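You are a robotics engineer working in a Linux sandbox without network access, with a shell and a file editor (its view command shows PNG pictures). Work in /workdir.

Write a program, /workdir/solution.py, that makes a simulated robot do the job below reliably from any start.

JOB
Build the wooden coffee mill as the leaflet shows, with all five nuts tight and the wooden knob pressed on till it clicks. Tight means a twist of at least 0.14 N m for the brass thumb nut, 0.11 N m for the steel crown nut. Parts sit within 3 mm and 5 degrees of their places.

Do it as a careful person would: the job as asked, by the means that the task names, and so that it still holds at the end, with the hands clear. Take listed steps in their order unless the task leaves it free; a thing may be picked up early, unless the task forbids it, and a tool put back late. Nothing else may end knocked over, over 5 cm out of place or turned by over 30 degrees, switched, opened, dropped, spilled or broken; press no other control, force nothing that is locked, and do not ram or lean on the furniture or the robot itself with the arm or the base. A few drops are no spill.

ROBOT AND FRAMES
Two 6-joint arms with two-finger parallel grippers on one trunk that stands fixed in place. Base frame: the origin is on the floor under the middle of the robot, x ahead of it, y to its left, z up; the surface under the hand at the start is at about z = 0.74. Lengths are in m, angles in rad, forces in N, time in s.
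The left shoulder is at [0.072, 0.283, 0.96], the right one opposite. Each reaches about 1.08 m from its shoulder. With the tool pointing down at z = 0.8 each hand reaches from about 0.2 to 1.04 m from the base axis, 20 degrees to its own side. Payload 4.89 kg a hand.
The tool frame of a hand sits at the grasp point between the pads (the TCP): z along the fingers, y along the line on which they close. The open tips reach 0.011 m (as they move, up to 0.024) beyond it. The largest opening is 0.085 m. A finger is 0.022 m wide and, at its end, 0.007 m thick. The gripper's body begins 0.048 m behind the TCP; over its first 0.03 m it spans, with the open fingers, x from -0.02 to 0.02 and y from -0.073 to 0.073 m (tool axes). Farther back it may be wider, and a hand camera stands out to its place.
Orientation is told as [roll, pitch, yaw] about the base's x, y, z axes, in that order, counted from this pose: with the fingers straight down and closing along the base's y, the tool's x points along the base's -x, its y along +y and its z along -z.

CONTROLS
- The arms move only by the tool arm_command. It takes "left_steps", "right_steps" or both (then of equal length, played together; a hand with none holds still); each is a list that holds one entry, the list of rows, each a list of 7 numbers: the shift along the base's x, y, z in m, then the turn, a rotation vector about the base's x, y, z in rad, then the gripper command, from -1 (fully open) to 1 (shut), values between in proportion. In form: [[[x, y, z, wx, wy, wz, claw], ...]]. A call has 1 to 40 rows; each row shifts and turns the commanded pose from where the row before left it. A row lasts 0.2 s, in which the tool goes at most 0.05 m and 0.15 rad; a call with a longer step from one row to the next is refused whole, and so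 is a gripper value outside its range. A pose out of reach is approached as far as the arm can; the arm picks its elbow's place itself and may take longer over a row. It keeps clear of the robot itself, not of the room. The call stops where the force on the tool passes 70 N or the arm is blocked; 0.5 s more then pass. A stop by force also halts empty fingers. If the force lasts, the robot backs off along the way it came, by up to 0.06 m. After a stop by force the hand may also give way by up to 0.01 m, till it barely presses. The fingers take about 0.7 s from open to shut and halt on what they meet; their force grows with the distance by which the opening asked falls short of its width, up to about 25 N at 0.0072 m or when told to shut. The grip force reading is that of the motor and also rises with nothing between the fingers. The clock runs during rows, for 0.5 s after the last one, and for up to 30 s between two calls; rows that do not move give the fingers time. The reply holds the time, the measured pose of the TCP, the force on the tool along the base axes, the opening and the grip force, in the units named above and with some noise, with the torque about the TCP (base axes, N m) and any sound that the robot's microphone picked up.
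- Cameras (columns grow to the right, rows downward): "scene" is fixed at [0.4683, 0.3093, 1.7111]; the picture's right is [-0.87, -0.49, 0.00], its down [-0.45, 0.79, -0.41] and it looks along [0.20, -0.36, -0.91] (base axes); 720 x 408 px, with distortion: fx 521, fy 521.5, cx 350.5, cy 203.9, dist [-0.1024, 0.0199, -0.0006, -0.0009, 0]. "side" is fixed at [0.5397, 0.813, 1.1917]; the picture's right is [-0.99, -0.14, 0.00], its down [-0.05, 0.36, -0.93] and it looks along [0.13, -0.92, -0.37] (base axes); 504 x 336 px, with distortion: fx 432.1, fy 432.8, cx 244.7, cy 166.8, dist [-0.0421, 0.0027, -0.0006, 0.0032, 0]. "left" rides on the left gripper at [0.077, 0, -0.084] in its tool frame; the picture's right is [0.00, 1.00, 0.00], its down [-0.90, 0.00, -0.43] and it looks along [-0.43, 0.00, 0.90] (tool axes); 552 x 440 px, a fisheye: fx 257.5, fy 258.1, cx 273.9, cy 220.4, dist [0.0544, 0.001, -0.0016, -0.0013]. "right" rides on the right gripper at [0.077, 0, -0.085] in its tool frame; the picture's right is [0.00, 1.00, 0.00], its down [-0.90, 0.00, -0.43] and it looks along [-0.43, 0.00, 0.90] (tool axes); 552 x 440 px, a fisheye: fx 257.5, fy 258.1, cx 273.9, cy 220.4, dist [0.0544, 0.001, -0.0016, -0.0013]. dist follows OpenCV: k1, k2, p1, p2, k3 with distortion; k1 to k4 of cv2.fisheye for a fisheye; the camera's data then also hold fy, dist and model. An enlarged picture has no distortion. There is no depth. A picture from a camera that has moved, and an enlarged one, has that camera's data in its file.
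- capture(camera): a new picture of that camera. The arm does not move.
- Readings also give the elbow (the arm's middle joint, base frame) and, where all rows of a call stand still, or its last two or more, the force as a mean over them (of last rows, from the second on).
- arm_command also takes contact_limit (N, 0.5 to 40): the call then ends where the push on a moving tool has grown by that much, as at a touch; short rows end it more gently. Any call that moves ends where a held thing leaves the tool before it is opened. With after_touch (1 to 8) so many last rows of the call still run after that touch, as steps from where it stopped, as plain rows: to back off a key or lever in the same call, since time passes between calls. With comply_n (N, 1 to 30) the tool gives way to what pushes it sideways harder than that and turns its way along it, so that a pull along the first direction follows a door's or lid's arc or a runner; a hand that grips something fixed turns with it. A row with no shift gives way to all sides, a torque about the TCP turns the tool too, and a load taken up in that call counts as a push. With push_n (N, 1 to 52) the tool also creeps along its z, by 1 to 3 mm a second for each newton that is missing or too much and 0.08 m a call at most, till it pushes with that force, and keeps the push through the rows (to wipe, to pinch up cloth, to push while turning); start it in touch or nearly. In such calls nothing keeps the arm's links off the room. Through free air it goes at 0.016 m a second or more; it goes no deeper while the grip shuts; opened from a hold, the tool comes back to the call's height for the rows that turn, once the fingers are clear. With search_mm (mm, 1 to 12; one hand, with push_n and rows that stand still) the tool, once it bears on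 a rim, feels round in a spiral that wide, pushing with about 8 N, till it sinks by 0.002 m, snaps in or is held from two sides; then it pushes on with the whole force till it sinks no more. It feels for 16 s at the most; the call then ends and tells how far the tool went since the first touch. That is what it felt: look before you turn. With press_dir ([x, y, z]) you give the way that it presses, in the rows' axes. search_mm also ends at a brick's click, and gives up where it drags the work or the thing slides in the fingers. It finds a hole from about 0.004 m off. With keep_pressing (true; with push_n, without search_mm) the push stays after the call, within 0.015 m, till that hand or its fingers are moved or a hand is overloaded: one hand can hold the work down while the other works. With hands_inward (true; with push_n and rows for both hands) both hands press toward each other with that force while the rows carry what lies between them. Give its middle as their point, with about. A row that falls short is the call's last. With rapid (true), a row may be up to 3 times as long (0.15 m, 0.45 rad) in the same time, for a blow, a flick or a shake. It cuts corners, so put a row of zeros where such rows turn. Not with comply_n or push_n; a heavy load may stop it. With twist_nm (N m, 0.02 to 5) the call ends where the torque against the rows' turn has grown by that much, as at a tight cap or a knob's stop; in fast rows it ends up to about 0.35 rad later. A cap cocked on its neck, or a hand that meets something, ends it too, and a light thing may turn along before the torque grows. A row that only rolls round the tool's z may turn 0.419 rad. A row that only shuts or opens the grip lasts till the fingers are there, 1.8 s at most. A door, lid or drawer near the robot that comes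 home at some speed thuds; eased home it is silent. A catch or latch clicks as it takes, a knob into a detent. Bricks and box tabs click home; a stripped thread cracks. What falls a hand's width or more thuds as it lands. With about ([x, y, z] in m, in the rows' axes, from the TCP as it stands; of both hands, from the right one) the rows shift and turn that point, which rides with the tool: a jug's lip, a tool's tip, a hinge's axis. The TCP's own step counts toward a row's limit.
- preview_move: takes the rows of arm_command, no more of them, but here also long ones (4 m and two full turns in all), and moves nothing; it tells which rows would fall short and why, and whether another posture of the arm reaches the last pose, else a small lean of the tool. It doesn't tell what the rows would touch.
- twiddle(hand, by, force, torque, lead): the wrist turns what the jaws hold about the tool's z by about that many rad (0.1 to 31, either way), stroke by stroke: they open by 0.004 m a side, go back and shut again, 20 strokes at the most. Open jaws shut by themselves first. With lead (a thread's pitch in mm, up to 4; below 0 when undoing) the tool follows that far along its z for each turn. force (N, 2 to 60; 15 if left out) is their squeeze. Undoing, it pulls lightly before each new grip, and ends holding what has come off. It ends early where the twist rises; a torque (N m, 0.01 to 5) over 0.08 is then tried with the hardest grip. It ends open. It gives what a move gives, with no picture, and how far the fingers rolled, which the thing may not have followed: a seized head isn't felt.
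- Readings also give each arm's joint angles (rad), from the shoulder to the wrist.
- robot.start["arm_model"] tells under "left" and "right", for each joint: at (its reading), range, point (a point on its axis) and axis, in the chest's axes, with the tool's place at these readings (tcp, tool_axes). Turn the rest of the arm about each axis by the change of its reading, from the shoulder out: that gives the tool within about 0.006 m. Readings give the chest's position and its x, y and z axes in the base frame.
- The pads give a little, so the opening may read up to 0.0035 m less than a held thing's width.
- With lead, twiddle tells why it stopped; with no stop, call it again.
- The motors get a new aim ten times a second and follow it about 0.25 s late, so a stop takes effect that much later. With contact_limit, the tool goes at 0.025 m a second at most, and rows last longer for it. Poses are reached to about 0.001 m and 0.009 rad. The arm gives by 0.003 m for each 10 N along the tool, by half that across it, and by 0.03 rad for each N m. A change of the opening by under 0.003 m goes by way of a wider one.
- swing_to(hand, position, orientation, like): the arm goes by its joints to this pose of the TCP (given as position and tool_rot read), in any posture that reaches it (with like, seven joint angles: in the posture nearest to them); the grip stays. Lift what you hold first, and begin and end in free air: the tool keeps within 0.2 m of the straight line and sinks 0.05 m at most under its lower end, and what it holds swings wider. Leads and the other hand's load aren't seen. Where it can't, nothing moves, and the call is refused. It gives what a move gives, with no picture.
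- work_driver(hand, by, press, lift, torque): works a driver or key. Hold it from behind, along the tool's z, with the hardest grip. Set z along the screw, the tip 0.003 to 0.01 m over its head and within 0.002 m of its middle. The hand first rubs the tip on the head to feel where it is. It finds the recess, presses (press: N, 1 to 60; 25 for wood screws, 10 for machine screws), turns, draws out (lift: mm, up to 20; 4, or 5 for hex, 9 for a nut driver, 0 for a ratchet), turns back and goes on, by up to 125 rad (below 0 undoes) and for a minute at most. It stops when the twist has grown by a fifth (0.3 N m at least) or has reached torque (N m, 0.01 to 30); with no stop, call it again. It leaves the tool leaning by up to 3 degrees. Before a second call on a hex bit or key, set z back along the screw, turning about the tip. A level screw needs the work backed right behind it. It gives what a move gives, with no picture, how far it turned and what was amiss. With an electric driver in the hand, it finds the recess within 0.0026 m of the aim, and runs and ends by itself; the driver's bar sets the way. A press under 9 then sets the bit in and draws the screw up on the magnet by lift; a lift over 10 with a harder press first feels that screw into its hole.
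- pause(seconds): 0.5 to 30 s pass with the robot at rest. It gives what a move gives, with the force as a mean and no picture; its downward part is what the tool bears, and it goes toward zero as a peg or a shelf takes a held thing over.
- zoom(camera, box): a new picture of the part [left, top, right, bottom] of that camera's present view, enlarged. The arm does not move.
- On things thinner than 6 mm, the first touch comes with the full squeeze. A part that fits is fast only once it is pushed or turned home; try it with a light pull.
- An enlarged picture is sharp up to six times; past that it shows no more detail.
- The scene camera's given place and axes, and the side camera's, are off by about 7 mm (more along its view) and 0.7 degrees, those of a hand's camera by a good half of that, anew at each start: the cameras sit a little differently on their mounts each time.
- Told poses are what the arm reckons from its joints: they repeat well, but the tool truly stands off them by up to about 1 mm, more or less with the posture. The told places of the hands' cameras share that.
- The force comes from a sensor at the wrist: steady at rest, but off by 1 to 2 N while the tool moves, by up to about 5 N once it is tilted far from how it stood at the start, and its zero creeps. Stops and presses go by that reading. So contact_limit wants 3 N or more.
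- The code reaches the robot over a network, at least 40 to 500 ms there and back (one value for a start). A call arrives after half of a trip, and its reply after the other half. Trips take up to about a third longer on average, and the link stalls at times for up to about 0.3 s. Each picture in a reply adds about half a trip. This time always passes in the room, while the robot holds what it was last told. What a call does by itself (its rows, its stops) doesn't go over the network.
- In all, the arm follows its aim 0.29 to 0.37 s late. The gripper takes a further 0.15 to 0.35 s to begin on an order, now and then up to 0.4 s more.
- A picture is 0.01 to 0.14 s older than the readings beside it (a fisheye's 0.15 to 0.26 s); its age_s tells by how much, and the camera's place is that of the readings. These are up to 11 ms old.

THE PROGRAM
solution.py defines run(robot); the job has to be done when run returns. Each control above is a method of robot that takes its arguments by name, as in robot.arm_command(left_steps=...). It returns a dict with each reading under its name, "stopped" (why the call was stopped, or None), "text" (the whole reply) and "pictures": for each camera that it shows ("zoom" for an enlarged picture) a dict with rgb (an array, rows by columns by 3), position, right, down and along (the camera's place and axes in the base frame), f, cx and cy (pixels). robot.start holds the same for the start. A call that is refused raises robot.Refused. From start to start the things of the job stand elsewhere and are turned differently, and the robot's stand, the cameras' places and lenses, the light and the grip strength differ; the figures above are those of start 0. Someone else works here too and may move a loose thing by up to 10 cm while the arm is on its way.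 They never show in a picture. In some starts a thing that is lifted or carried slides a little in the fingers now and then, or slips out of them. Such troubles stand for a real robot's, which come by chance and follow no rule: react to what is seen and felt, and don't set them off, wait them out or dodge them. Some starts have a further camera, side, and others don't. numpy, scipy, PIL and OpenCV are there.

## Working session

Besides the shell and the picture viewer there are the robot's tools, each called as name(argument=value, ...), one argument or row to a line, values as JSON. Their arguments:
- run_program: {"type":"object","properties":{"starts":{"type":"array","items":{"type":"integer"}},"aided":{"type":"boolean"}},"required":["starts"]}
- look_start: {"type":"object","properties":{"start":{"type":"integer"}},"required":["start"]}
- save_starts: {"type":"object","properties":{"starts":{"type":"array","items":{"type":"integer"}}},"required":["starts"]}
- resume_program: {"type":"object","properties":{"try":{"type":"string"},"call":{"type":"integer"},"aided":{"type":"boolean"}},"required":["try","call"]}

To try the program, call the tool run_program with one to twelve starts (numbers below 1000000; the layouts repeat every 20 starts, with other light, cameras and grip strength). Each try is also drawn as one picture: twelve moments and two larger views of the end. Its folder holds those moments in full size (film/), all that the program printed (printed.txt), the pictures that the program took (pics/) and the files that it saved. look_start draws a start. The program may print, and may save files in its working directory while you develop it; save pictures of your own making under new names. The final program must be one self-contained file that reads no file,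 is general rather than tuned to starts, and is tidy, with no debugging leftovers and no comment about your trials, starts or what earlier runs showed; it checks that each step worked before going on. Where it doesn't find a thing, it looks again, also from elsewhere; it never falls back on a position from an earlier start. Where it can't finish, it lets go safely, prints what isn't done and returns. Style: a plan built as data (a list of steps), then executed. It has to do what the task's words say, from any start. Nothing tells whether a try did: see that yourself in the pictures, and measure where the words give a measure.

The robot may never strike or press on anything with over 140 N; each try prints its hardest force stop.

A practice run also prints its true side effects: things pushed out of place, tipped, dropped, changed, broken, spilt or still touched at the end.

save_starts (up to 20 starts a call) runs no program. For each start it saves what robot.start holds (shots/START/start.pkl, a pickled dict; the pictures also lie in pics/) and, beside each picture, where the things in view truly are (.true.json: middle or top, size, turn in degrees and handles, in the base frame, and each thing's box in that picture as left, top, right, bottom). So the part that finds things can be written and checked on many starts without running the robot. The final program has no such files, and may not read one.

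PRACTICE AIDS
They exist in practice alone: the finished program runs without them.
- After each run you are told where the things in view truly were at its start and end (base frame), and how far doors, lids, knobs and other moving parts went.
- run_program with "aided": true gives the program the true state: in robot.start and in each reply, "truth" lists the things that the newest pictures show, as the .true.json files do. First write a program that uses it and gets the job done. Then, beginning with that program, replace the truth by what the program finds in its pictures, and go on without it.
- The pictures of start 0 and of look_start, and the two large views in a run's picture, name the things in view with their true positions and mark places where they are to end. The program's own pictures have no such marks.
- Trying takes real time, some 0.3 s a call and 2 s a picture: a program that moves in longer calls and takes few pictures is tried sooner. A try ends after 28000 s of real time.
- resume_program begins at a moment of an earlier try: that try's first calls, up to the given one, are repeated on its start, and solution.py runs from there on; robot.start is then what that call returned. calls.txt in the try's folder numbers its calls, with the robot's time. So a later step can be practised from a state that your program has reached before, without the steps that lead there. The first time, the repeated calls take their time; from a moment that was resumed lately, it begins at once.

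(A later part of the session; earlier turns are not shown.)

```bash
cd /workdir; cat dev/p7*.py; cat dev/dbg.py; cat dev/p1*.py
```

```text
# ---------------------------------------------------------------- the plan

def seat_at(z, x=0.0, y=0.0, turn=0.0):
    return Pose.level((0.0, 0.0, z), turn) * Pose((x, y, 0.0))


def wall(turn):
    return Fitting(PANEL, Grip(0.006, 0.051, 0.02, 0.014), seat_at(0.014, y=-0.045, turn=turn), 0.069)


def thumb_nut(corner):
    fitting = Fitting(NUT, Grip(0.022, 0.004, 0.034, 0.031), seat_at(0.1, STUD_SPAN, STUD_SPAN, corner * QUARTER), 0.008, STUD)
    return [(f"put thumb nut {corner + 1} on its stud", Builder.mount, fitting),
            (f"tighten thumb nut {corner + 1}", Builder.tighten, Screwing(Grip(0.0225, 0.0045, 0.034, 0.031), NUT_ON_STUD, 0.094, 0.2))]


CROWN_SCREWING = Screwing(Grip(0.023, 0.002, 0.035, 0.032), CROWN_ON_SPINDLE, 0.175, 0.16, steadied=True)

PLAN = [
    ("look over the table", Builder.survey),
    ("calibrate the left camera", Builder.calibrate, "left"),
    ("calibrate the right camera", Builder.calibrate, "right"),
    ("find the parts", Builder.take_stock),
    ("find the frame's front", Builder.find_front),
    ("put the drawer in", Builder.mount,
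     Fitting(DRAWER, Grip(0.058, 0.022, 0.072, 0.068, ((0.0, 0.01, QUARTER), (0.0, 0.01, -QUARTER))), seat_at(0.014, y=-0.0135), 0.069)),
    ("put the right wall in", Builder.mount, wall(QUARTER)),
    ("put the back wall in", Builder.mount, wall(HALF)),
    ("put the left wall in", Builder.mount, wall(-QUARTER)),
    ("put the front rail in", Builder.mount, Fitting(RAIL, Grip(0.006, 0.0135, 0.02, 0.014), seat_at(0.058, y=-0.045), 0.025)),
    ("put the top plate on", Builder.mount,
     Fitting(PLATE, Grip(0.0435, 0.002, 0.058, 0.056, ((0.0, 0.0352, 0.0), (0.0, -0.0352, 0.0))), seat_at(0.084), 0.024)),
    *(step for corner in (0, 2, 1, 3) for step in thumb_nut(corner)),
    ("put the ring burr in", Builder.mount, Fitting(BURR, Grip(0.048, 0.017, 0.06, 0.058), seat_at(0.078), 0.016, PLATE_HOLE)),
    ("put the spindle in", Builder.mount,
     Fitting(SPINDLE, Grip(0.007, 0.0875, 0.02, 0.02), seat_at(0.076), 0.026, BURR_FLANGE, sideways=True)),
    ("put the hopper on", Builder.mount, Fitting(HOPPER, Grip(0.02, 0.03, 0.032, 0.03), seat_at(0.094), 0.091, SHAFT, centred=True)),
    ("put the spacer on", Builder.mount, Fitting(SPACER, Grip(0.018, 0.002, 0.03, 0.026), seat_at(0.134), 0.051, SHAFT)),
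    ("put the grind wheel on", Builder.mount, Fitting(WHEEL, Grip(0.04, 0.0015, 0.052, 0.048), seat_at(0.146), 0.039, SHAFT)),
    ("put the lock ring on", Builder.mount, Fitting(LOCK, Grip(0.026, 0.0015, 0.038, 0.034), seat_at(0.154), 0.031, SHAFT)),
    ("put the crank on", Builder.mount,
     Fitting(CRANK, Grip(0.02, 0.002, 0.032, 0.028, ((0.0, 0.0, 0.0), (0.0, 0.0, HALF))), seat_at(0.163), 0.022, SQUARE, sideways=True)),
    ("put the crown nut on", Builder.mount, Fitting(CROWN, Grip(0.0235, 0.0015, 0.035, 0.032), seat_at(0.181), 0.004, THREAD)),
    ("tighten the crown nut", Builder.tighten, CROWN_SCREWING),
    ("press the knob on", Builder.mount,
     Fitting(KNOB, Grip(0.0255, 0.012, 0.038, 0.036), seat_at(0.002, CRANK_THROW), 0.024, PIN, on=CRANK, clicks=True)),
    ("turn the crank to the side", Builder.turn_crank, CROWN_SCREWING),
    ("stand clear", Builder.stand_clear),
]
ATTEMPTS = 5


def perform(builder, title, action, *arguments):
    """Does a step. After a mishap the hands are freed, the table is looked over anew, and the step is begun again."""
    for attempt in range(ATTEMPTS):
        try:
            if attempt:
                builder.free_hands()
                builder.survey()
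            action(builder, *arguments)
            return True
        except (Mishap, builder.robot.Refused) as trouble:
            print(f"{title}: {trouble}")
    return False


def run(robot):
    builder = Builder(robot)
    for index, step in enumerate(PLAN):
        if not perform(builder, *step):
            perform(builder, "let go", Builder.free_hands)
            print("Not done:", "; ".join(title for title, *_ in PLAN[index:]))
            return
    print("The coffee mill is built.")


import pickle as _pk, io as _io, os as _os, time as _time
np.set_printoptions(precision=4,suppress=True,linewidth=170)
_look=Hand.look; TAG=['']; CALLS=[0]
def _look2(self,*a,**k):
    v=_look(self,*a,**k)
    _pk.dump(dict(side=self.side,tag=TAG[0],hp=v.hand_pose.p,hR=v.hand_pose.R,mp=self.mount.p,mR=self.mount.R,f=v.f,cx=v.centre[0],cy=v.centre[1],
        jpg=cv2.imencode('.png',v.rgb)[1],t=self.reply['time'],opening=self.opening),open(f'v{CALLS[0]:04d}.pkl','wb'))
    return v
Hand.look=_look2
_send=Hand.send
def _send2(self,rows,**k):
    r=_send(self,rows,**k)
    e=np.r_[self.pose.p-self.aim.p,Rotation.from_matrix(self.pose.R@self.aim.R.T).as_rotvec()]*1000
    LOG.write(f'      err {e.round(1)}\n')
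    return r
Hand.send=_send2
class Spy:
    """Counts and logs the calls."""
    def __init__(s,robot): s._r=robot; s.start=robot.start; s.Refused=robot.Refused; s.truth=robot.start.get('truth')
    def __getattr__(s,name):
        f=getattr(s._r,name)
        def g(**k):
            t0=_time.time(); r=f(**k); CALLS[0]+=1
            if r.get('truth'): s.truth=r['truth']
            side='left' if 'left_steps' in k else 'right' if 'right_steps' in k else k.get('hand')
            if side:
                o={a:b for a,b in k.items() if 'steps' not in a and a!='hand'}
                extra=[l for l in r['text'].split('\n') if l.strip() and l not in str(r['stopped']) and not l.startswith(('left_','right_','time','chest','left j','right j','truth'))]
                F=r.get(side+'_mean force',r[side+'_contact_force'])
                LOG.write(f"#{CALLS[0]} {TAG[0]} t={r['time']} ({_time.time()-t0:.1f}s) {name} {side} {o or ''} p={r[side+'_position']} r={r[side+'_tool_rot']} F={F} T={r[side+'_torque']} w={r[side+'_opening']} g={r[side+'_grasp_force']} {'STOP '+str(r['stopped']).replace('the force on the tool changed by as much as was asked','touch').replace("; the commanded pose now lies on the row's line, as far along as the tool got",'') if r['stopped'] else ''} {' | '.join(extra)}\n"); LOG.flush()
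            return r
        return g
class _Log:
    f=None
    def write(s,t):
        s.f=s.f or open('log.txt','w'); s.f.write(t)
    def flush(s): s.f.flush()
LOG=_Log()
def note(*a):
    t=' '.join(str(x) for x in a); LOG.write('   '+t+'\n'); LOG.flush()
def save_state(state,robot,name):
    class P(_pk.Pickler):
        def persistent_id(s,o):
            if o is robot: return ('robot',)
            if isinstance(o,type) and globals().get(o.__name__) is o: return ('g',o.__name__)
            if isinstance(o,Kind): return ('g',[k for k,v in globals().items() if v is o][0])
    P(open(f'state_{CALLS[0]:04d}_{name}.pkl','wb')).dump((state,CALLS[0]))
def load_state(robot,path):
    class U(_pk.Unpickler):
        def persistent_load(s,i): return robot if i[0]=='robot' else globals()[i[1]]
    state,CALLS[0]=U(open(path,'rb')).load()
    return state

def _who(k): return k.name
_locate=locate
def locate(view,kind,guess,reach,turn=0.0):
    s,p=_locate(view,kind,guess,reach,turn)
    note(f'locate {kind.name} v{CALLS[0]} score {s:.2f} at {p.p[:2]} yaw {math.degrees(p.yaw):.1f} moved {((p.p-guess.p)*1000)[:2].round(1)} {math.degrees(wrap(p.yaw-guess.yaw)):.1f}')
    return s,p
_choose=Builder.choose
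def _choose2(self,f,t):
    c=_choose(self,f,t); hand,hold,pose,seat=c
    note(f'choose {f.kind.name} {hand.side} lean {math.acos(min(1,hold.R[2,2])):.2f} crowd {crowding(self.bench.reliefs((t,t.base)),(pose*hold)(hand_shell(f.grip.opening))):.1f} rolls {hand.roll(pose*hold):.2f} {hand.roll(seat*hold):.2f}')
    return c
Builder.choose=_choose2
_lower=Builder.lower
def _lower2(self,hand,f,mouth,seat,groping):
    r=_lower(self,hand,f,mouth,seat,groping); e=((hand.pose*hand.load.held).p-seat.p)*1000
    note(f'LOWER {f.kind.name} {r} off {e.round(1)}'); SUM.append(f'{f.kind.name.split()[-1]}:{hand.side[0]}{e[2]:.1f}'+('' if r else '!'))
    return r
Builder.lower=_lower2
_cand=Bench.candidates
_search=search; LAST=[0]
def search(*a,**k):
    LAST[0]=_search(*a,**k); return LAST[0]
def _cand2(self,views,kind,others):
    r=_cand(self,views,kind,others); sc={id(p):s for s,p in LAST[0]}; CANDS[kind]=r
    note(f'cand {kind.name}',' '.join(f'{sc.get(id(p),0):.2f}({p.p[0]:.3f},{p.p[1]:.3f},{math.degrees(p.yaw):.0f})' for p in r[:6 if kind is NUT else 3]))
    return r
Bench.candidates=_cand2
SUM=[]
_track=track
def track(v,o):
    p,s=_track(v,o); note(f'track v{CALLS[0]} {s:.2f}',(Pose().twist_to(p)[[0,2,4]]*(1000,1000,57.3)).round(1)); return p,s
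_follow=Builder.follow_load
def _follow2(self,hand):
    h=hand.load.held; _follow(self,hand)
    if hand.load.held is not h: print('SLIDE',hand.load.thing.kind.name,CALLS[0],(h.twist_to(hand.load.held)*np.repeat((1000,57.3),3)).round(1))
Builder.follow_load=_follow2
_sd=Builder.spin_down
def _sd2(self,hand,nut,grip):
    _sd(self,hand,nut,grip); note(f'screwed {nut.screwed:.1f}'); SUM.append(f'({nut.screwed:.1f})')
Builder.spin_down=_sd2
_lc=label_contrast
def label_contrast(v,s):
    r=_lc(v,s); note(f'label {r:.3f}'); return r
CANDS={}
def decoys(b):
    seen=[t.pose.p for t in b.bench.loose]; TAG[0]='decoy'
    for K in (KNOB,CROWN,LOCK,SPACER,WHEEL,BURR,NUT):
        for p in CANDS[K][:6 if K is NUT else 3]:
            if min(flat(p.p-q) for q in seen)<0.025 or p.p[0]>0.9 or p.p[1]>0: continue
            seen.append(p.p); h=b.hands[1]; b.engage(h)
            b.hover(h,p.p+UP*0.02,LOOKING_HEIGHT,h.pose.yaw,ANY_TURN); h.look(padded(p.p+UP*0.015,0.04)); note('decoy',K.name,p.p)
def run(robot):
    robot=Spy(robot); t0=_time.time(); ROBOT.append(robot); CAMS.extend(robot.start.get('pictures',{}))
    if CFG.get('state'):
        builder,first=load_state(robot,CFG['state']); _pk.dump(0,open('resumed','wb'))
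        for hand in builder.hands: hand.read(robot.start)
    else: builder,first=Builder(robot),0
    global ATTEMPTS
    ATTEMPTS=CFG.get('attempts',ATTEMPTS)
    for index,step in enumerate(PLAN):
        if index<first or any(w in step[0] for w in CFG.get('skip',())): continue
        if index>=CFG.get('last',99): break
        TAG[0]=f's{index}'; note('=====',index,step[0],f'real {_time.time()-t0:.0f}', _time.strftime('%H:%M:%S'))
        views=builder.views
        if index>3: builder.views=[]
        if index>0 and (index>3 or CFG.get('last',99)<6): save_state((builder,index),robot,f's{index}')
        builder.views=views
        if not perform(builder,*step):
            print('FAILED',index,step[0]); break
        if step[1] is Builder.calibrate:
            h=[h for h in builder.hands if h.side==step[2]][0]; note('mount',h.told_mount.twist_to(h.mount)*1000)
        if step[1] is Builder.find_front: note('front',builder.bench.mill.pose.p,math.degrees(builder.bench.mill.pose.yaw))
        if step[1] is Builder.take_stock and CFG.get('decoys'): decoys(builder)
    if 'after' in CFG: CFG['after'](builder)
    print(' '.join(SUM)); print(f'real {_time.time()-t0:.0f} s, calls {CALLS[0]}, sim {builder.hands[0].reply["time"]}',_time.strftime('%H:%M:%S'))
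_print=print
def print(*a):
    _print(*a); note('PRINT',*a)
    if ROBOT and ':' in str(a[0]) and str(a[0])[:4] in ('put ','tigh','pres','turn'):
        for cam in ('scene','side'):
            if cam in CAMS: cv2.imwrite(f'mishap_{CALLS[0]:04d}_{cam}.png',ROBOT[0].capture(camera=cam)['pictures'][cam]['rgb'][:,:,::-1])
ROBOT=[]; CAMS=['scene']
# ---------------------------------------------------------------- geometry

UP = np.array([0.0, 0.0, 1.0])


def rot_z(angle):
    c, s = math.cos(angle), math.sin(angle)
    return np.array([[c, -s, 0.0], [s, c, 0.0], [0.0, 0.0, 1.0]])


def rot_vec(vector):
    return Rotation.from_rotvec(vector).as_matrix()


def wrap(angle, period=FULL):
    return (angle + period / 2) % period - period / 2


def flat(vector):
    """The length of a vector as seen from above."""
    return math.hypot(vector[0], vector[1])


class Pose:
    """A rigid placement: a point p and a rotation R."""

    def __init__(self, p=(0.0, 0.0, 0.0), R=None):
        self.p = np.array(p, float)
        self.R = np.eye(3) if R is None else np.array(R, float)

    @staticmethod
    def level(p, yaw=0.0):
        return Pose(p, rot_z(yaw))

    @staticmethod
    def leaning(p, yaw, lean):
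        """A pose whose z axis leans back, away from its x axis."""
        return Pose(p, rot_z(yaw) @ rot_vec([0.0, -lean, 0.0]))

    def __mul__(self, other):
        return Pose(self.p + self.R @ other.p, self.R @ other.R)

    def __call__(self, points):
        return np.asarray(points, float) @ self.R.T + self.p

    def inverse(self):
        return Pose(-self.R.T @ self.p, self.R.T)

    def shifted(self, x=0.0, y=0.0, z=0.0):
        """The same pose, moved along the base axes."""
        return Pose(self.p + (x, y, z), self.R)

    def at_height(self, z):
        return Pose((self.p[0], self.p[1], z), self.R)

    def turned(self, angle):
        """The same pose, turned about its own z axis."""
        return Pose(self.p, self.R @ rot_z(angle))

    def nudged(self, twist):
        """The pose moved by twist[:3] and turned about its own point by twist[3:]."""
        return Pose(self.p + twist[:3], rot_vec(twist[3:]) @ self.R)

    def twist_to(self, other):
        return np.r_[other.p - self.p, Rotation.from_matrix(other.R @ self.R.T).as_rotvec()]

    @property
    def yaw(self):
        return math.atan2(self.R[1, 0] - self.R[0, 1], self.R[0, 0] + self.R[1, 1])


# ---------------------------------------------------------------- outlines

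class Outline:
    """Edges of a part as sample points with their tangents, in the part's own axes."""

    def __init__(self, points, tangents):
        self.points, self.tangents = np.asarray(points, float), np.asarray(tangents, float)

    def __add__(self, other):
        return Outline(np.vstack([self.points, other.points]), np.vstack([self.tangents, other.tangents]))

    def __len__(self):
        return len(self.points)

    def placed(self, pose):
        return Outline(pose(self.points), self.tangents @ pose.R.T)

    def only(self, keep):
        return Outline(self.points[keep], self.tangents[keep])


def circle(radius, z, x=0.0, y=0.0, count=None):
    a = np.linspace(0, FULL, count or int(np.clip(radius * 5000, 24, 96)), endpoint=False)
    return Outline(np.c_[x + radius * np.cos(a), y + radius * np.sin(a), np.full(len(a), z)],
                   np.c_[-np.sin(a), np.cos(a), np.zeros(len(a))])


def line(a, b, spacing=0.0015):
    a, b = np.array(a, float), np.array(b, float)
    length = np.linalg.norm(b - a)
    count = max(3, int(length / spacing))
    s = (np.arange(count)[:, None] + 1.0) / (count + 1)
    return Outline(a + s * (b - a), np.tile((b - a) / length, (count, 1)))


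def joined(outlines):
    return functools.reduce(operator.add, outlines)


def path(z, *corners, spacing=0.0015):
    return joined(line((*a, z), (*b, z), spacing) for a, b in zip(corners, corners[1:]))


def rectangle(x, y, z, spacing=0.0015):
    return path(z, (-x, -y), (x, -y), (x, y), (-x, y), (-x, -y), spacing=spacing)


def mirrored(outline, x=(1, -1), y=(1, -1)):
    return joined(Outline(outline.points * (a, b, 1), outline.tangents * (a, b, 1)) for a in x for b in y)


def ring(radius, z, count=12):
    return circle(radius, z, count=count).points


# ---------------------------------------------------------------- pictures

FAINT_EDGE = 0.06


def sample(image, uv):
    """Bilinear samples of an image at pixel places uv (..., 2); zero outside of it."""
    places = np.asarray(uv, np.float32).reshape(-1, 2)
    count = len(places)
    padded = np.zeros((-(-count // 1024) * 1024, 2), np.float32)
    padded[:count] = places
    values = cv2.remap(image, padded.reshape(-1, 1024, 2), None, cv2.INTER_LINEAR)
    return values.reshape(len(padded), -1)[:count].reshape(uv.shape[:-1] + image.shape[2:])


def doubled_angles(gx, gy):
    """Edge direction as a doubled angle, from the slopes of the colours; its length nears one at any distinct edge."""
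    xx, yy, xy = (gx * gx).sum(2), (gy * gy).sum(2), (gx * gy).sum(2)
    return np.dstack([xx - yy, 2 * xy]) / (xx + yy + FAINT_EDGE ** 2)[..., None]


def camera_pose(picture):
    axes = np.array([picture["right"], picture["down"], picture["along"]], float).T
    return Pose(picture["position"], Rotation.from_matrix(axes).as_matrix())


class View:
    """An enlarged (undistorted) picture of a hand's camera, and where that hand stood."""

    def __init__(self, picture, hand_pose, mount):
        self.rgb = np.ascontiguousarray(picture["rgb"], np.uint8)
        self.f, self.centre = float(picture["f"]), np.array([picture["cx"], picture["cy"]], float)
        self.hand_pose, self.camera = hand_pose, hand_pose * mount
        self.logarithm = np.log(self.rgb.astype(np.float32) + 25.0)
        self.warmth = np.log(cv2.GaussianBlur(self.rgb.astype(np.float32), (0, 0), 1.5) + 10.0) @ np.float32([1.0, -0.3, -0.7])
        self.table_warmth = np.percentile(self.warmth[::4, ::4], 15)
        self._gradients = {}

    def project(self, points):
        local = (np.asarray(points, float) - self.camera.p) @ self.camera.R
        return local[..., :2] / np.maximum(local[..., 2:], 1e-3) * self.f + self.centre

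    def scale(self, point):
        """Pixels per metre at a point."""
        return self.f / max(0.02, (point - self.camera.p) @ self.camera.R[:, 2])

    def inside(self, uv, margin=3):
        rows, columns = self.rgb.shape[:2]
        return ((uv[..., 0] > margin) & (uv[..., 0] < columns - 1 - margin)
                & (uv[..., 1] > margin) & (uv[..., 1] < rows - 1 - margin))

    def tint(self):
        """For each pixel, how much warmer its colour is than the table, which is the coldest thing around."""
        return self.warmth - self.table_warmth

    def gradients(self, blur):
        """Slopes of the logarithmic colours along columns and rows, scaled to the height of a step."""
        if blur not in self._gradients:
            image = cv2.GaussianBlur(self.logarithm, (0, 0), blur)
            gain = 2.5 * math.hypot(blur, 1.0) / 8
            self._gradients[blur] = (cv2.Sobel(image, cv2.CV_32F, 1, 0) * gain, cv2.Sobel(image, cv2.CV_32F, 0, 1) * gain)
        return self._gradients[blur]

    def edge_places(self, outline):
        """Pixel places and unit normals of an outline that is given in the base frame."""
        uv = self.project(outline.points)
        along = self.project(outline.points + 1e-4 * outline.tangents) - uv
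        along /= np.linalg.norm(along, axis=-1, keepdims=True) + 1e-12
        return uv, np.stack([along[..., 1], -along[..., 0]], -1)

    def nearest_edges(self, outline, reach):
        """For each sample: the pixel of the best edge within reach (m), the normal, and a weight."""
        uv, n = self.edge_places(outline)
        half = max(2.5, reach * self.scale(outline.points.mean(0)))
        steps = np.linspace(-half, half, 25)
        places = uv[:, None] + steps[None, :, None] * n[:, None]
        gx, gy = (sample(g, places) for g in self.gradients(float(np.clip(round(half / 5), 1.0, 3.0))))
        nx, ny = n[:, None, :1], n[:, None, 1:]
        across = np.linalg.norm(gx * nx + gy * ny, axis=2)
        strength = np.maximum(across - 0.7 * np.linalg.norm(gx * ny - gy * nx, axis=2), 0)
        middle = across[:, 1:-1]
        is_peak = (middle >= across[:, :-2]) & (middle > across[:, 2:])
        merit = np.sqrt(strength[:, 1:-1]) * is_peak * np.exp(-0.8 * (steps[1:-1] / half) ** 2)
        k = merit.argmax(1) + 1
        rows = np.arange(len(k))
        before, peak, after = across[rows, k - 1], across[rows, k], across[rows, k + 1]
        offset = steps[k] + (steps[1] - steps[0]) * np.clip(0.5 * (before - after) / (before - 2 * peak + after - 1e-9), -1, 1)
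        weight = strength[rows, k] ** 2 / (strength[rows, k] ** 2 + FAINT_EDGE ** 2)
        return uv + offset[:, None] * n, n, weight * (merit.max(1) > 0) * self.inside(uv, half)


def fit_outline(views, outline, pose, freedom, reaches=(0.0012, 0.0007, 0.0004, 0.0004)):
    """Draws an outline onto the edges of the views. freedom: the usual error of x, y, z and the three turns."""
    freedom = np.asarray(freedom, float)
    free = np.flatnonzero(freedom)
    moved = np.zeros(6)
    for reach in reaches:
        found = [(view, *view.nearest_edges(outline.placed(pose), reach)) for view in views]

        def misses(trial):
            return np.concatenate([((view.project(trial(outline.points)) - uv) * n).sum(1) / view.scale(pose.p)
                                   for view, uv, n, _ in found])

        weights = np.concatenate([entry[3] for entry in found])
        for _ in range(4):
            miss = misses(pose)
            slopes = np.array([(misses(pose.nudged(np.eye(6)[k] * 1e-5)) - miss) / 1e-5 for k in free]).T
            w = weights / (1 + (miss / (0.35 * reach)) ** 2) / (0.0006 ** 2)
            prior = 1 / freedom[free] ** 2
            step = np.zeros(6)
            step[free] = -np.linalg.solve(slopes.T @ (slopes * w[:, None]) + np.diag(prior),
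                                          slopes.T @ (w * miss) + prior * moved[free])
            pose, moved = pose.nudged(step), moved + step
    support = float(np.mean(weights * (np.abs(misses(pose)) < 0.00035)))
    return pose, support
```

run_program(
  starts=[32],
)

```text
start 32: the program ran to its end; ended at 617 s after 277 calls; force stops 0; side effects: none; picture: runs/025_start32/film.png
truly, at the start (base frame, m): mill frame middle [0.656, -0.022, 0.794], turned -99.0 degrees; grounds drawer middle [0.592, 0.181, 0.761], turned -50.0 degrees; mill wall panel middle [0.743, 0.186, 0.781], turned -96.0 degrees; mill wall panel middle [0.779, 0.182, 0.781], turned -96.0 degrees; mill wall panel middle [0.815, 0.178, 0.781], turned -96.0 degrees; mill front rail middle [0.707, 0.19, 0.759], turned -96.0 degrees; mill top plate middle [0.808, 0.005, 0.745], turned -90.0 degrees; steel ring burr middle [0.656, -0.272, 0.752], turned 147.0 degrees; burr spindle middle [0.803, 0.111, 0.806], turned -96.0 degrees; copper bean hopper middle [0.81, -0.28, 0.76], turned -19.0 degrees; steel spacer middle [0.854, -0.181, 0.746], turned -108.0 degrees; notched grind wheel middle [0.468, 0.016, 0.744], turned -165.0 degrees; black lock ring middle [0.734, -0.132, 0.744], turned -117.0 degrees; mill crank arm middle [0.649, -0.176, 0.753], turned -20.0 degrees; brass thumb nut middle [0.724, -0.185, 0.746], turned 179.0 degrees; brass thumb nut middle [0.588, 0.077, 0.746], turned -9.0 degrees
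truly, at the end (base frame, m): mill frame middle [0.649, -0.019, 0.794], turned -104.0 degrees; grounds drawer middle [0.637, -0.016, 0.775], turned -104.0 degrees; mill wall panel middle [0.638, -0.063, 0.789], turned 166.0 degrees; mill wall panel middle [0.692, -0.03, 0.789], turned -104.0 degrees; mill wall panel middle [0.66, 0.025, 0.789], turned -14.0 degrees; mill front rail middle [0.616, 0.171, 0.743], turned -122.0 degrees; mill top plate middle [0.808, 0.005, 0.745], turned -90.0 degrees; steel ring burr middle [0.656, -0.272, 0.752], turned 147.0 degrees; burr spindle middle [0.803, 0.111, 0.806], turned -96.0 degrees; copper bean hopper middle [0.81, -0.28, 0.76], turned -19.0 degrees; steel spacer middle [0.854, -0.181, 0.746], turned -108.0 degrees; notched grind wheel middle [0.468, 0.016, 0.744], turned -165.0 degrees; black lock ring middle [0.734, -0.132, 0.744], turned -117.0 degrees; mill crank arm middle [0.649, -0.176, 0.753], turned -20.0 degrees; brass thumb nut middle [0.724, -0.185, 0.746], turned 179.0 degrees; brass thumb nut middle [0.588, 0.077, 0.746], turned -9.0 degrees
SLIDE wall panel 124 [-0.1  0.1 -2.8  0.   0.1  0. ]
SLIDE front rail 179 [ 1.  -0.2 -1.4  0.  -1.7  0. ]
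put the front rail in: the front rail does not go into its seat
put the front rail in: the left hand was stopped: stopped in row 17 (left hand): the held thing left the tool; the commanded pose is now the measured one
put the front rail in: the fingers did not close on the front rail
FAILED 9 put the front rail in
drawer:l0.3 panel:l-0.1 panel:l0.1 panel:l-0.1 rail:l25.4! rail:l19.8! rail:l17.8!
real 747 s, calls 277, sim 557.5 00:01:40
```

```bash
cd /workdir; ls runs/025_start32 | head -100 | tr '\n' ' '; grep -v '^#\|  err' runs/025*/log.txt | grep -v 'cand ' | sed -n '20,200p' | cut -c1-200
```

```text
calls.txt film film.png log.txt mishap_0200_scene.png mishap_0201_side.png mishap_0243_scene.png mishap_0244_side.png mishap_0275_scene.png mishap_0276_side.png pics printed.txt solution.py state_0058_s4.pkl state_0064_s5.pkl state_0086_s6.pkl state_0110_s7.pkl state_0132_s8.pkl state_0155_s9.pkl v0003.pkl v0005.pkl v0007.pkl v0010.pkl v0012.pkl v0014.pkl v0016.pkl v0018.pkl v0020.pkl v0023.pkl v0025.pkl v0027.pkl v0029.pkl v0031.pkl v0033.pkl v0035.pkl v0037.pkl v0039.pkl v0042.pkl v0044.pkl v0046.pkl v0048.pkl v0050.pkl v0052.pkl v0054.pkl v0056.pkl v0058.pkl v0060.pkl v0062.pkl v0064.pkl v0068.pkl v0073.pkl v0076.pkl v0077.pkl v0089.pkl v0091.pkl v0096.pkl v0099.pkl v0100.pkl v0113.pkl v0115.pkl v0120.pkl v0123.pkl v0124.pkl v0135.pkl v0137.pkl v0142.pkl v0145.pkl v0146.pkl v0158.pkl v0160.pkl v0165.pkl v0168.pkl v0169.pkl v0178.pkl v0179.pkl v0189.pkl v0190.pkl v0213.pkl v0215.pkl v0217.pkl v0220.pkl v0222.pkl v0224.pkl v0226.pkl v0228.pkl v0230.pkl v0234.pkl v0236.pkl v0241.pkl v0249.pkl v0251.pkl v0253.pkl v0256.pkl v0258.pkl v0260.pkl v0262.pkl v0264.pkl v0266.pkl v0269.pkl v0271.pkl    locate thumb nut v54 score 0.91 at [ 0.4402 -0.1619] yaw 0.0 moved [ 1.2 -3.9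] 0.0
   locate thumb nut v56 score 0.91 at [ 0.441  -0.1619] yaw 0.0 moved [ 2.  -3.9] 0.0
   locate thumb nut v58 score 0.91 at [ 0.438  -0.1662] yaw 0.0 moved [-1.  -8.2] 0.0
   mount [-1.4563 -2.9208 -1.4026 -3.8957  2.3297  5.1259]
   ===== 3 find the parts real 130 23:51:22
   ===== 4 find the frame's front real 143 23:51:36
   locate frame v60 score 0.44 at [ 0.6555 -0.0219] yaw 81.5 moved [-1.  -0.4] -0.1
   label -0.040
   label 0.634
   front [ 0.6555 -0.0219  0.74  ] -98.49519800578865
   ===== 5 put the drawer in real 163 23:51:55
   choose drawer left lean 0.00 crowd 0.0 rolls 0.89 0.31
   locate drawer v68 score 0.78 at [0.5912 0.1805] yaw -50.1 moved [-0.8  1. ] -0.7
   choose drawer left lean 0.00 crowd 0.0 rolls 0.88 0.31
   track v73 0.74 [ 0.5  0.7 -0.5]
   locate posts v76 score 0.51 at [ 0.6558 -0.0221] yaw -8.5 moved [ 0.3 -0.3] 0.0
   track v77 0.80 [ 0.3  0.9 -0.6]
   LOWER drawer True off [0.3 0.4 0.3]
   ===== 6 put the right wall in real 213 23:52:45
   choose wall panel left lean 0.00 crowd 0.6 rolls 1.60 0.37
   locate rack v89 score 0.76 at [0.7606 0.1843] yaw -96.3 moved [0.6 1.8] 0.5
   locate wall panel v91 score 0.53 at [0.7432 0.1864] yaw -96.3 moved [0.5 0.1] 0.0
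   choose wall panel left lean 0.00 crowd 0.6 rolls 1.60 0.37
   track v96 0.85 [0.  1.1 0.3]
   locate posts v99 score 0.51 at [ 0.6557 -0.0219] yaw -8.5 moved [-0.1  0.2] -0.0
   track v100 0.86 [ 0.   0.9 -0.2]
   LOWER wall panel True off [ 0.1 -0.2 -0.1]
   ===== 7 put the back wall in real 271 23:53:44
   choose wall panel left lean 0.00 crowd 0.6 rolls -1.54 -1.28
   locate rack v113 score 0.80 at [0.7605 0.184 ] yaw -96.3 moved [-0.1 -0.3] 0.0
   locate wall panel v115 score 0.61 at [0.7789 0.1823] yaw -96.3 moved [0.5 0.2] 0.0
   choose wall panel left lean 0.00 crowd 1.0 rolls -1.54 -1.28
   track v120 0.79 [0.  1.9 0.5]
   locate posts v123 score 0.52 at [ 0.6558 -0.0216] yaw -98.4 moved [0.1 0.3] 0.1
   track v124 0.87 [ 0.  -0.9  0.6]
   PRINT SLIDE wall panel 124 [-0.1  0.1 -2.8  0.   0.1  0. ]
   LOWER wall panel True off [0.4 0.6 0.1]
   ===== 8 put the left wall in real 318 23:54:31
   choose wall panel left lean 0.00 crowd 0.0 rolls -1.54 0.25
   locate rack v135 score 0.76 at [0.7606 0.1842] yaw -96.4 moved [0.1 0.2] -0.1
   locate wall panel v137 score 0.45 at [0.8149 0.1784] yaw -96.4 moved [0.7 0.2] 0.0
   choose wall panel left lean 0.00 crowd 0.0 rolls -1.54 0.25
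   track v142 0.75 [0.  1.8 0.6]
   locate posts v145 score 0.47 at [ 0.6557 -0.0219] yaw -8.4 moved [-0.1 -0.3] -0.0
   track v146 0.84 [ 0.   1.4 -0. ]
   LOWER wall panel True off [ 0.7  0.4 -0.1]
   ===== 9 put the front rail in real 374 23:55:27
   choose front rail left lean 0.00 crowd 0.0 rolls 1.61 -1.24
   locate rack v158 score 0.82 at [0.7606 0.1843] yaw -96.2 moved [-0.   0.1] 0.1
   locate front rail v160 score 0.51 at [0.7077 0.1932] yaw -96.2 moved [0.8 3.1] 0.0
   choose front rail left lean 0.00 crowd 0.0 rolls 1.60 -1.24
   track v165 0.74 [-0.  -1.5 -0.1]
   locate posts v168 score 0.52 at [ 0.6555 -0.0216] yaw -98.5 moved [-0.2  0.3] -0.1
   track v169 0.72 [ 0.  -1.5 -0.1]
   LOWER front rail False off [ 0.   0.2 25.4]
   locate posts v178 score 0.51 at [ 0.6555 -0.0214] yaw -98.5 moved [0.1 0.2] 0.1
   track v179 0.86 [-0.1 -2.9 -1.8]
   PRINT SLIDE front rail 179 [ 1.  -0.2 -1.4  0.  -1.7  0. ]
   LOWER front rail False off [ 3.1  2.6 19.8]
   locate posts v189 score 0.50 at [ 0.6507 -0.0205] yaw -101.9 moved [-4.8  0.9] -3.4
   track v190 0.77 [ 0.1 -2.1  0.9]
   LOWER front rail False off [ 2.3  1.5 17.8]
   PRINT put the front rail in: the front rail does not go into its seat
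   choose front rail left lean 0.00 crowd 0.0 rolls 1.60 -0.68
   locate rack v234 score 0.81 at [0.7606 0.1842] yaw -96.3 moved [0.6 1.7] 0.5
   locate front rail v236 score 0.51 at [0.7075 0.1924] yaw -96.3 moved [0.6 2.2] 0.0
   choose front rail left lean 0.00 crowd 0.0 rolls 1.60 -0.68
   track v241 0.75 [-0.  -1.9 -0.1]
   PRINT put the front rail in: the left hand was stopped: stopped in row 17 (left hand): the held thing left the tool; the commanded pose is now the measured one
   choose front rail right lean 0.00 crowd 0.9 rolls 0.85 0.92
   locate rack v269 score 0.80 at [0.761  0.1841] yaw -96.5 moved [1.  1.6] 0.3
   locate front rail v271 score 0.51 at [0.7074 0.1917] yaw -96.5 moved [0.  1.4] 0.0
   choose front rail right lean 0.00 crowd 0.9 rolls 0.85 0.92
   PRINT put the front rail in: the fingers did not close on the front rail
   PRINT FAILED 9 put the front rail in
   PRINT drawer:l0.3 panel:l-0.1 panel:l0.1 panel:l-0.1 rail:l25.4! rail:l19.8! rail:l17.8!
   PRINT real 747 s, calls 277, sim 557.5 00:01:40
```

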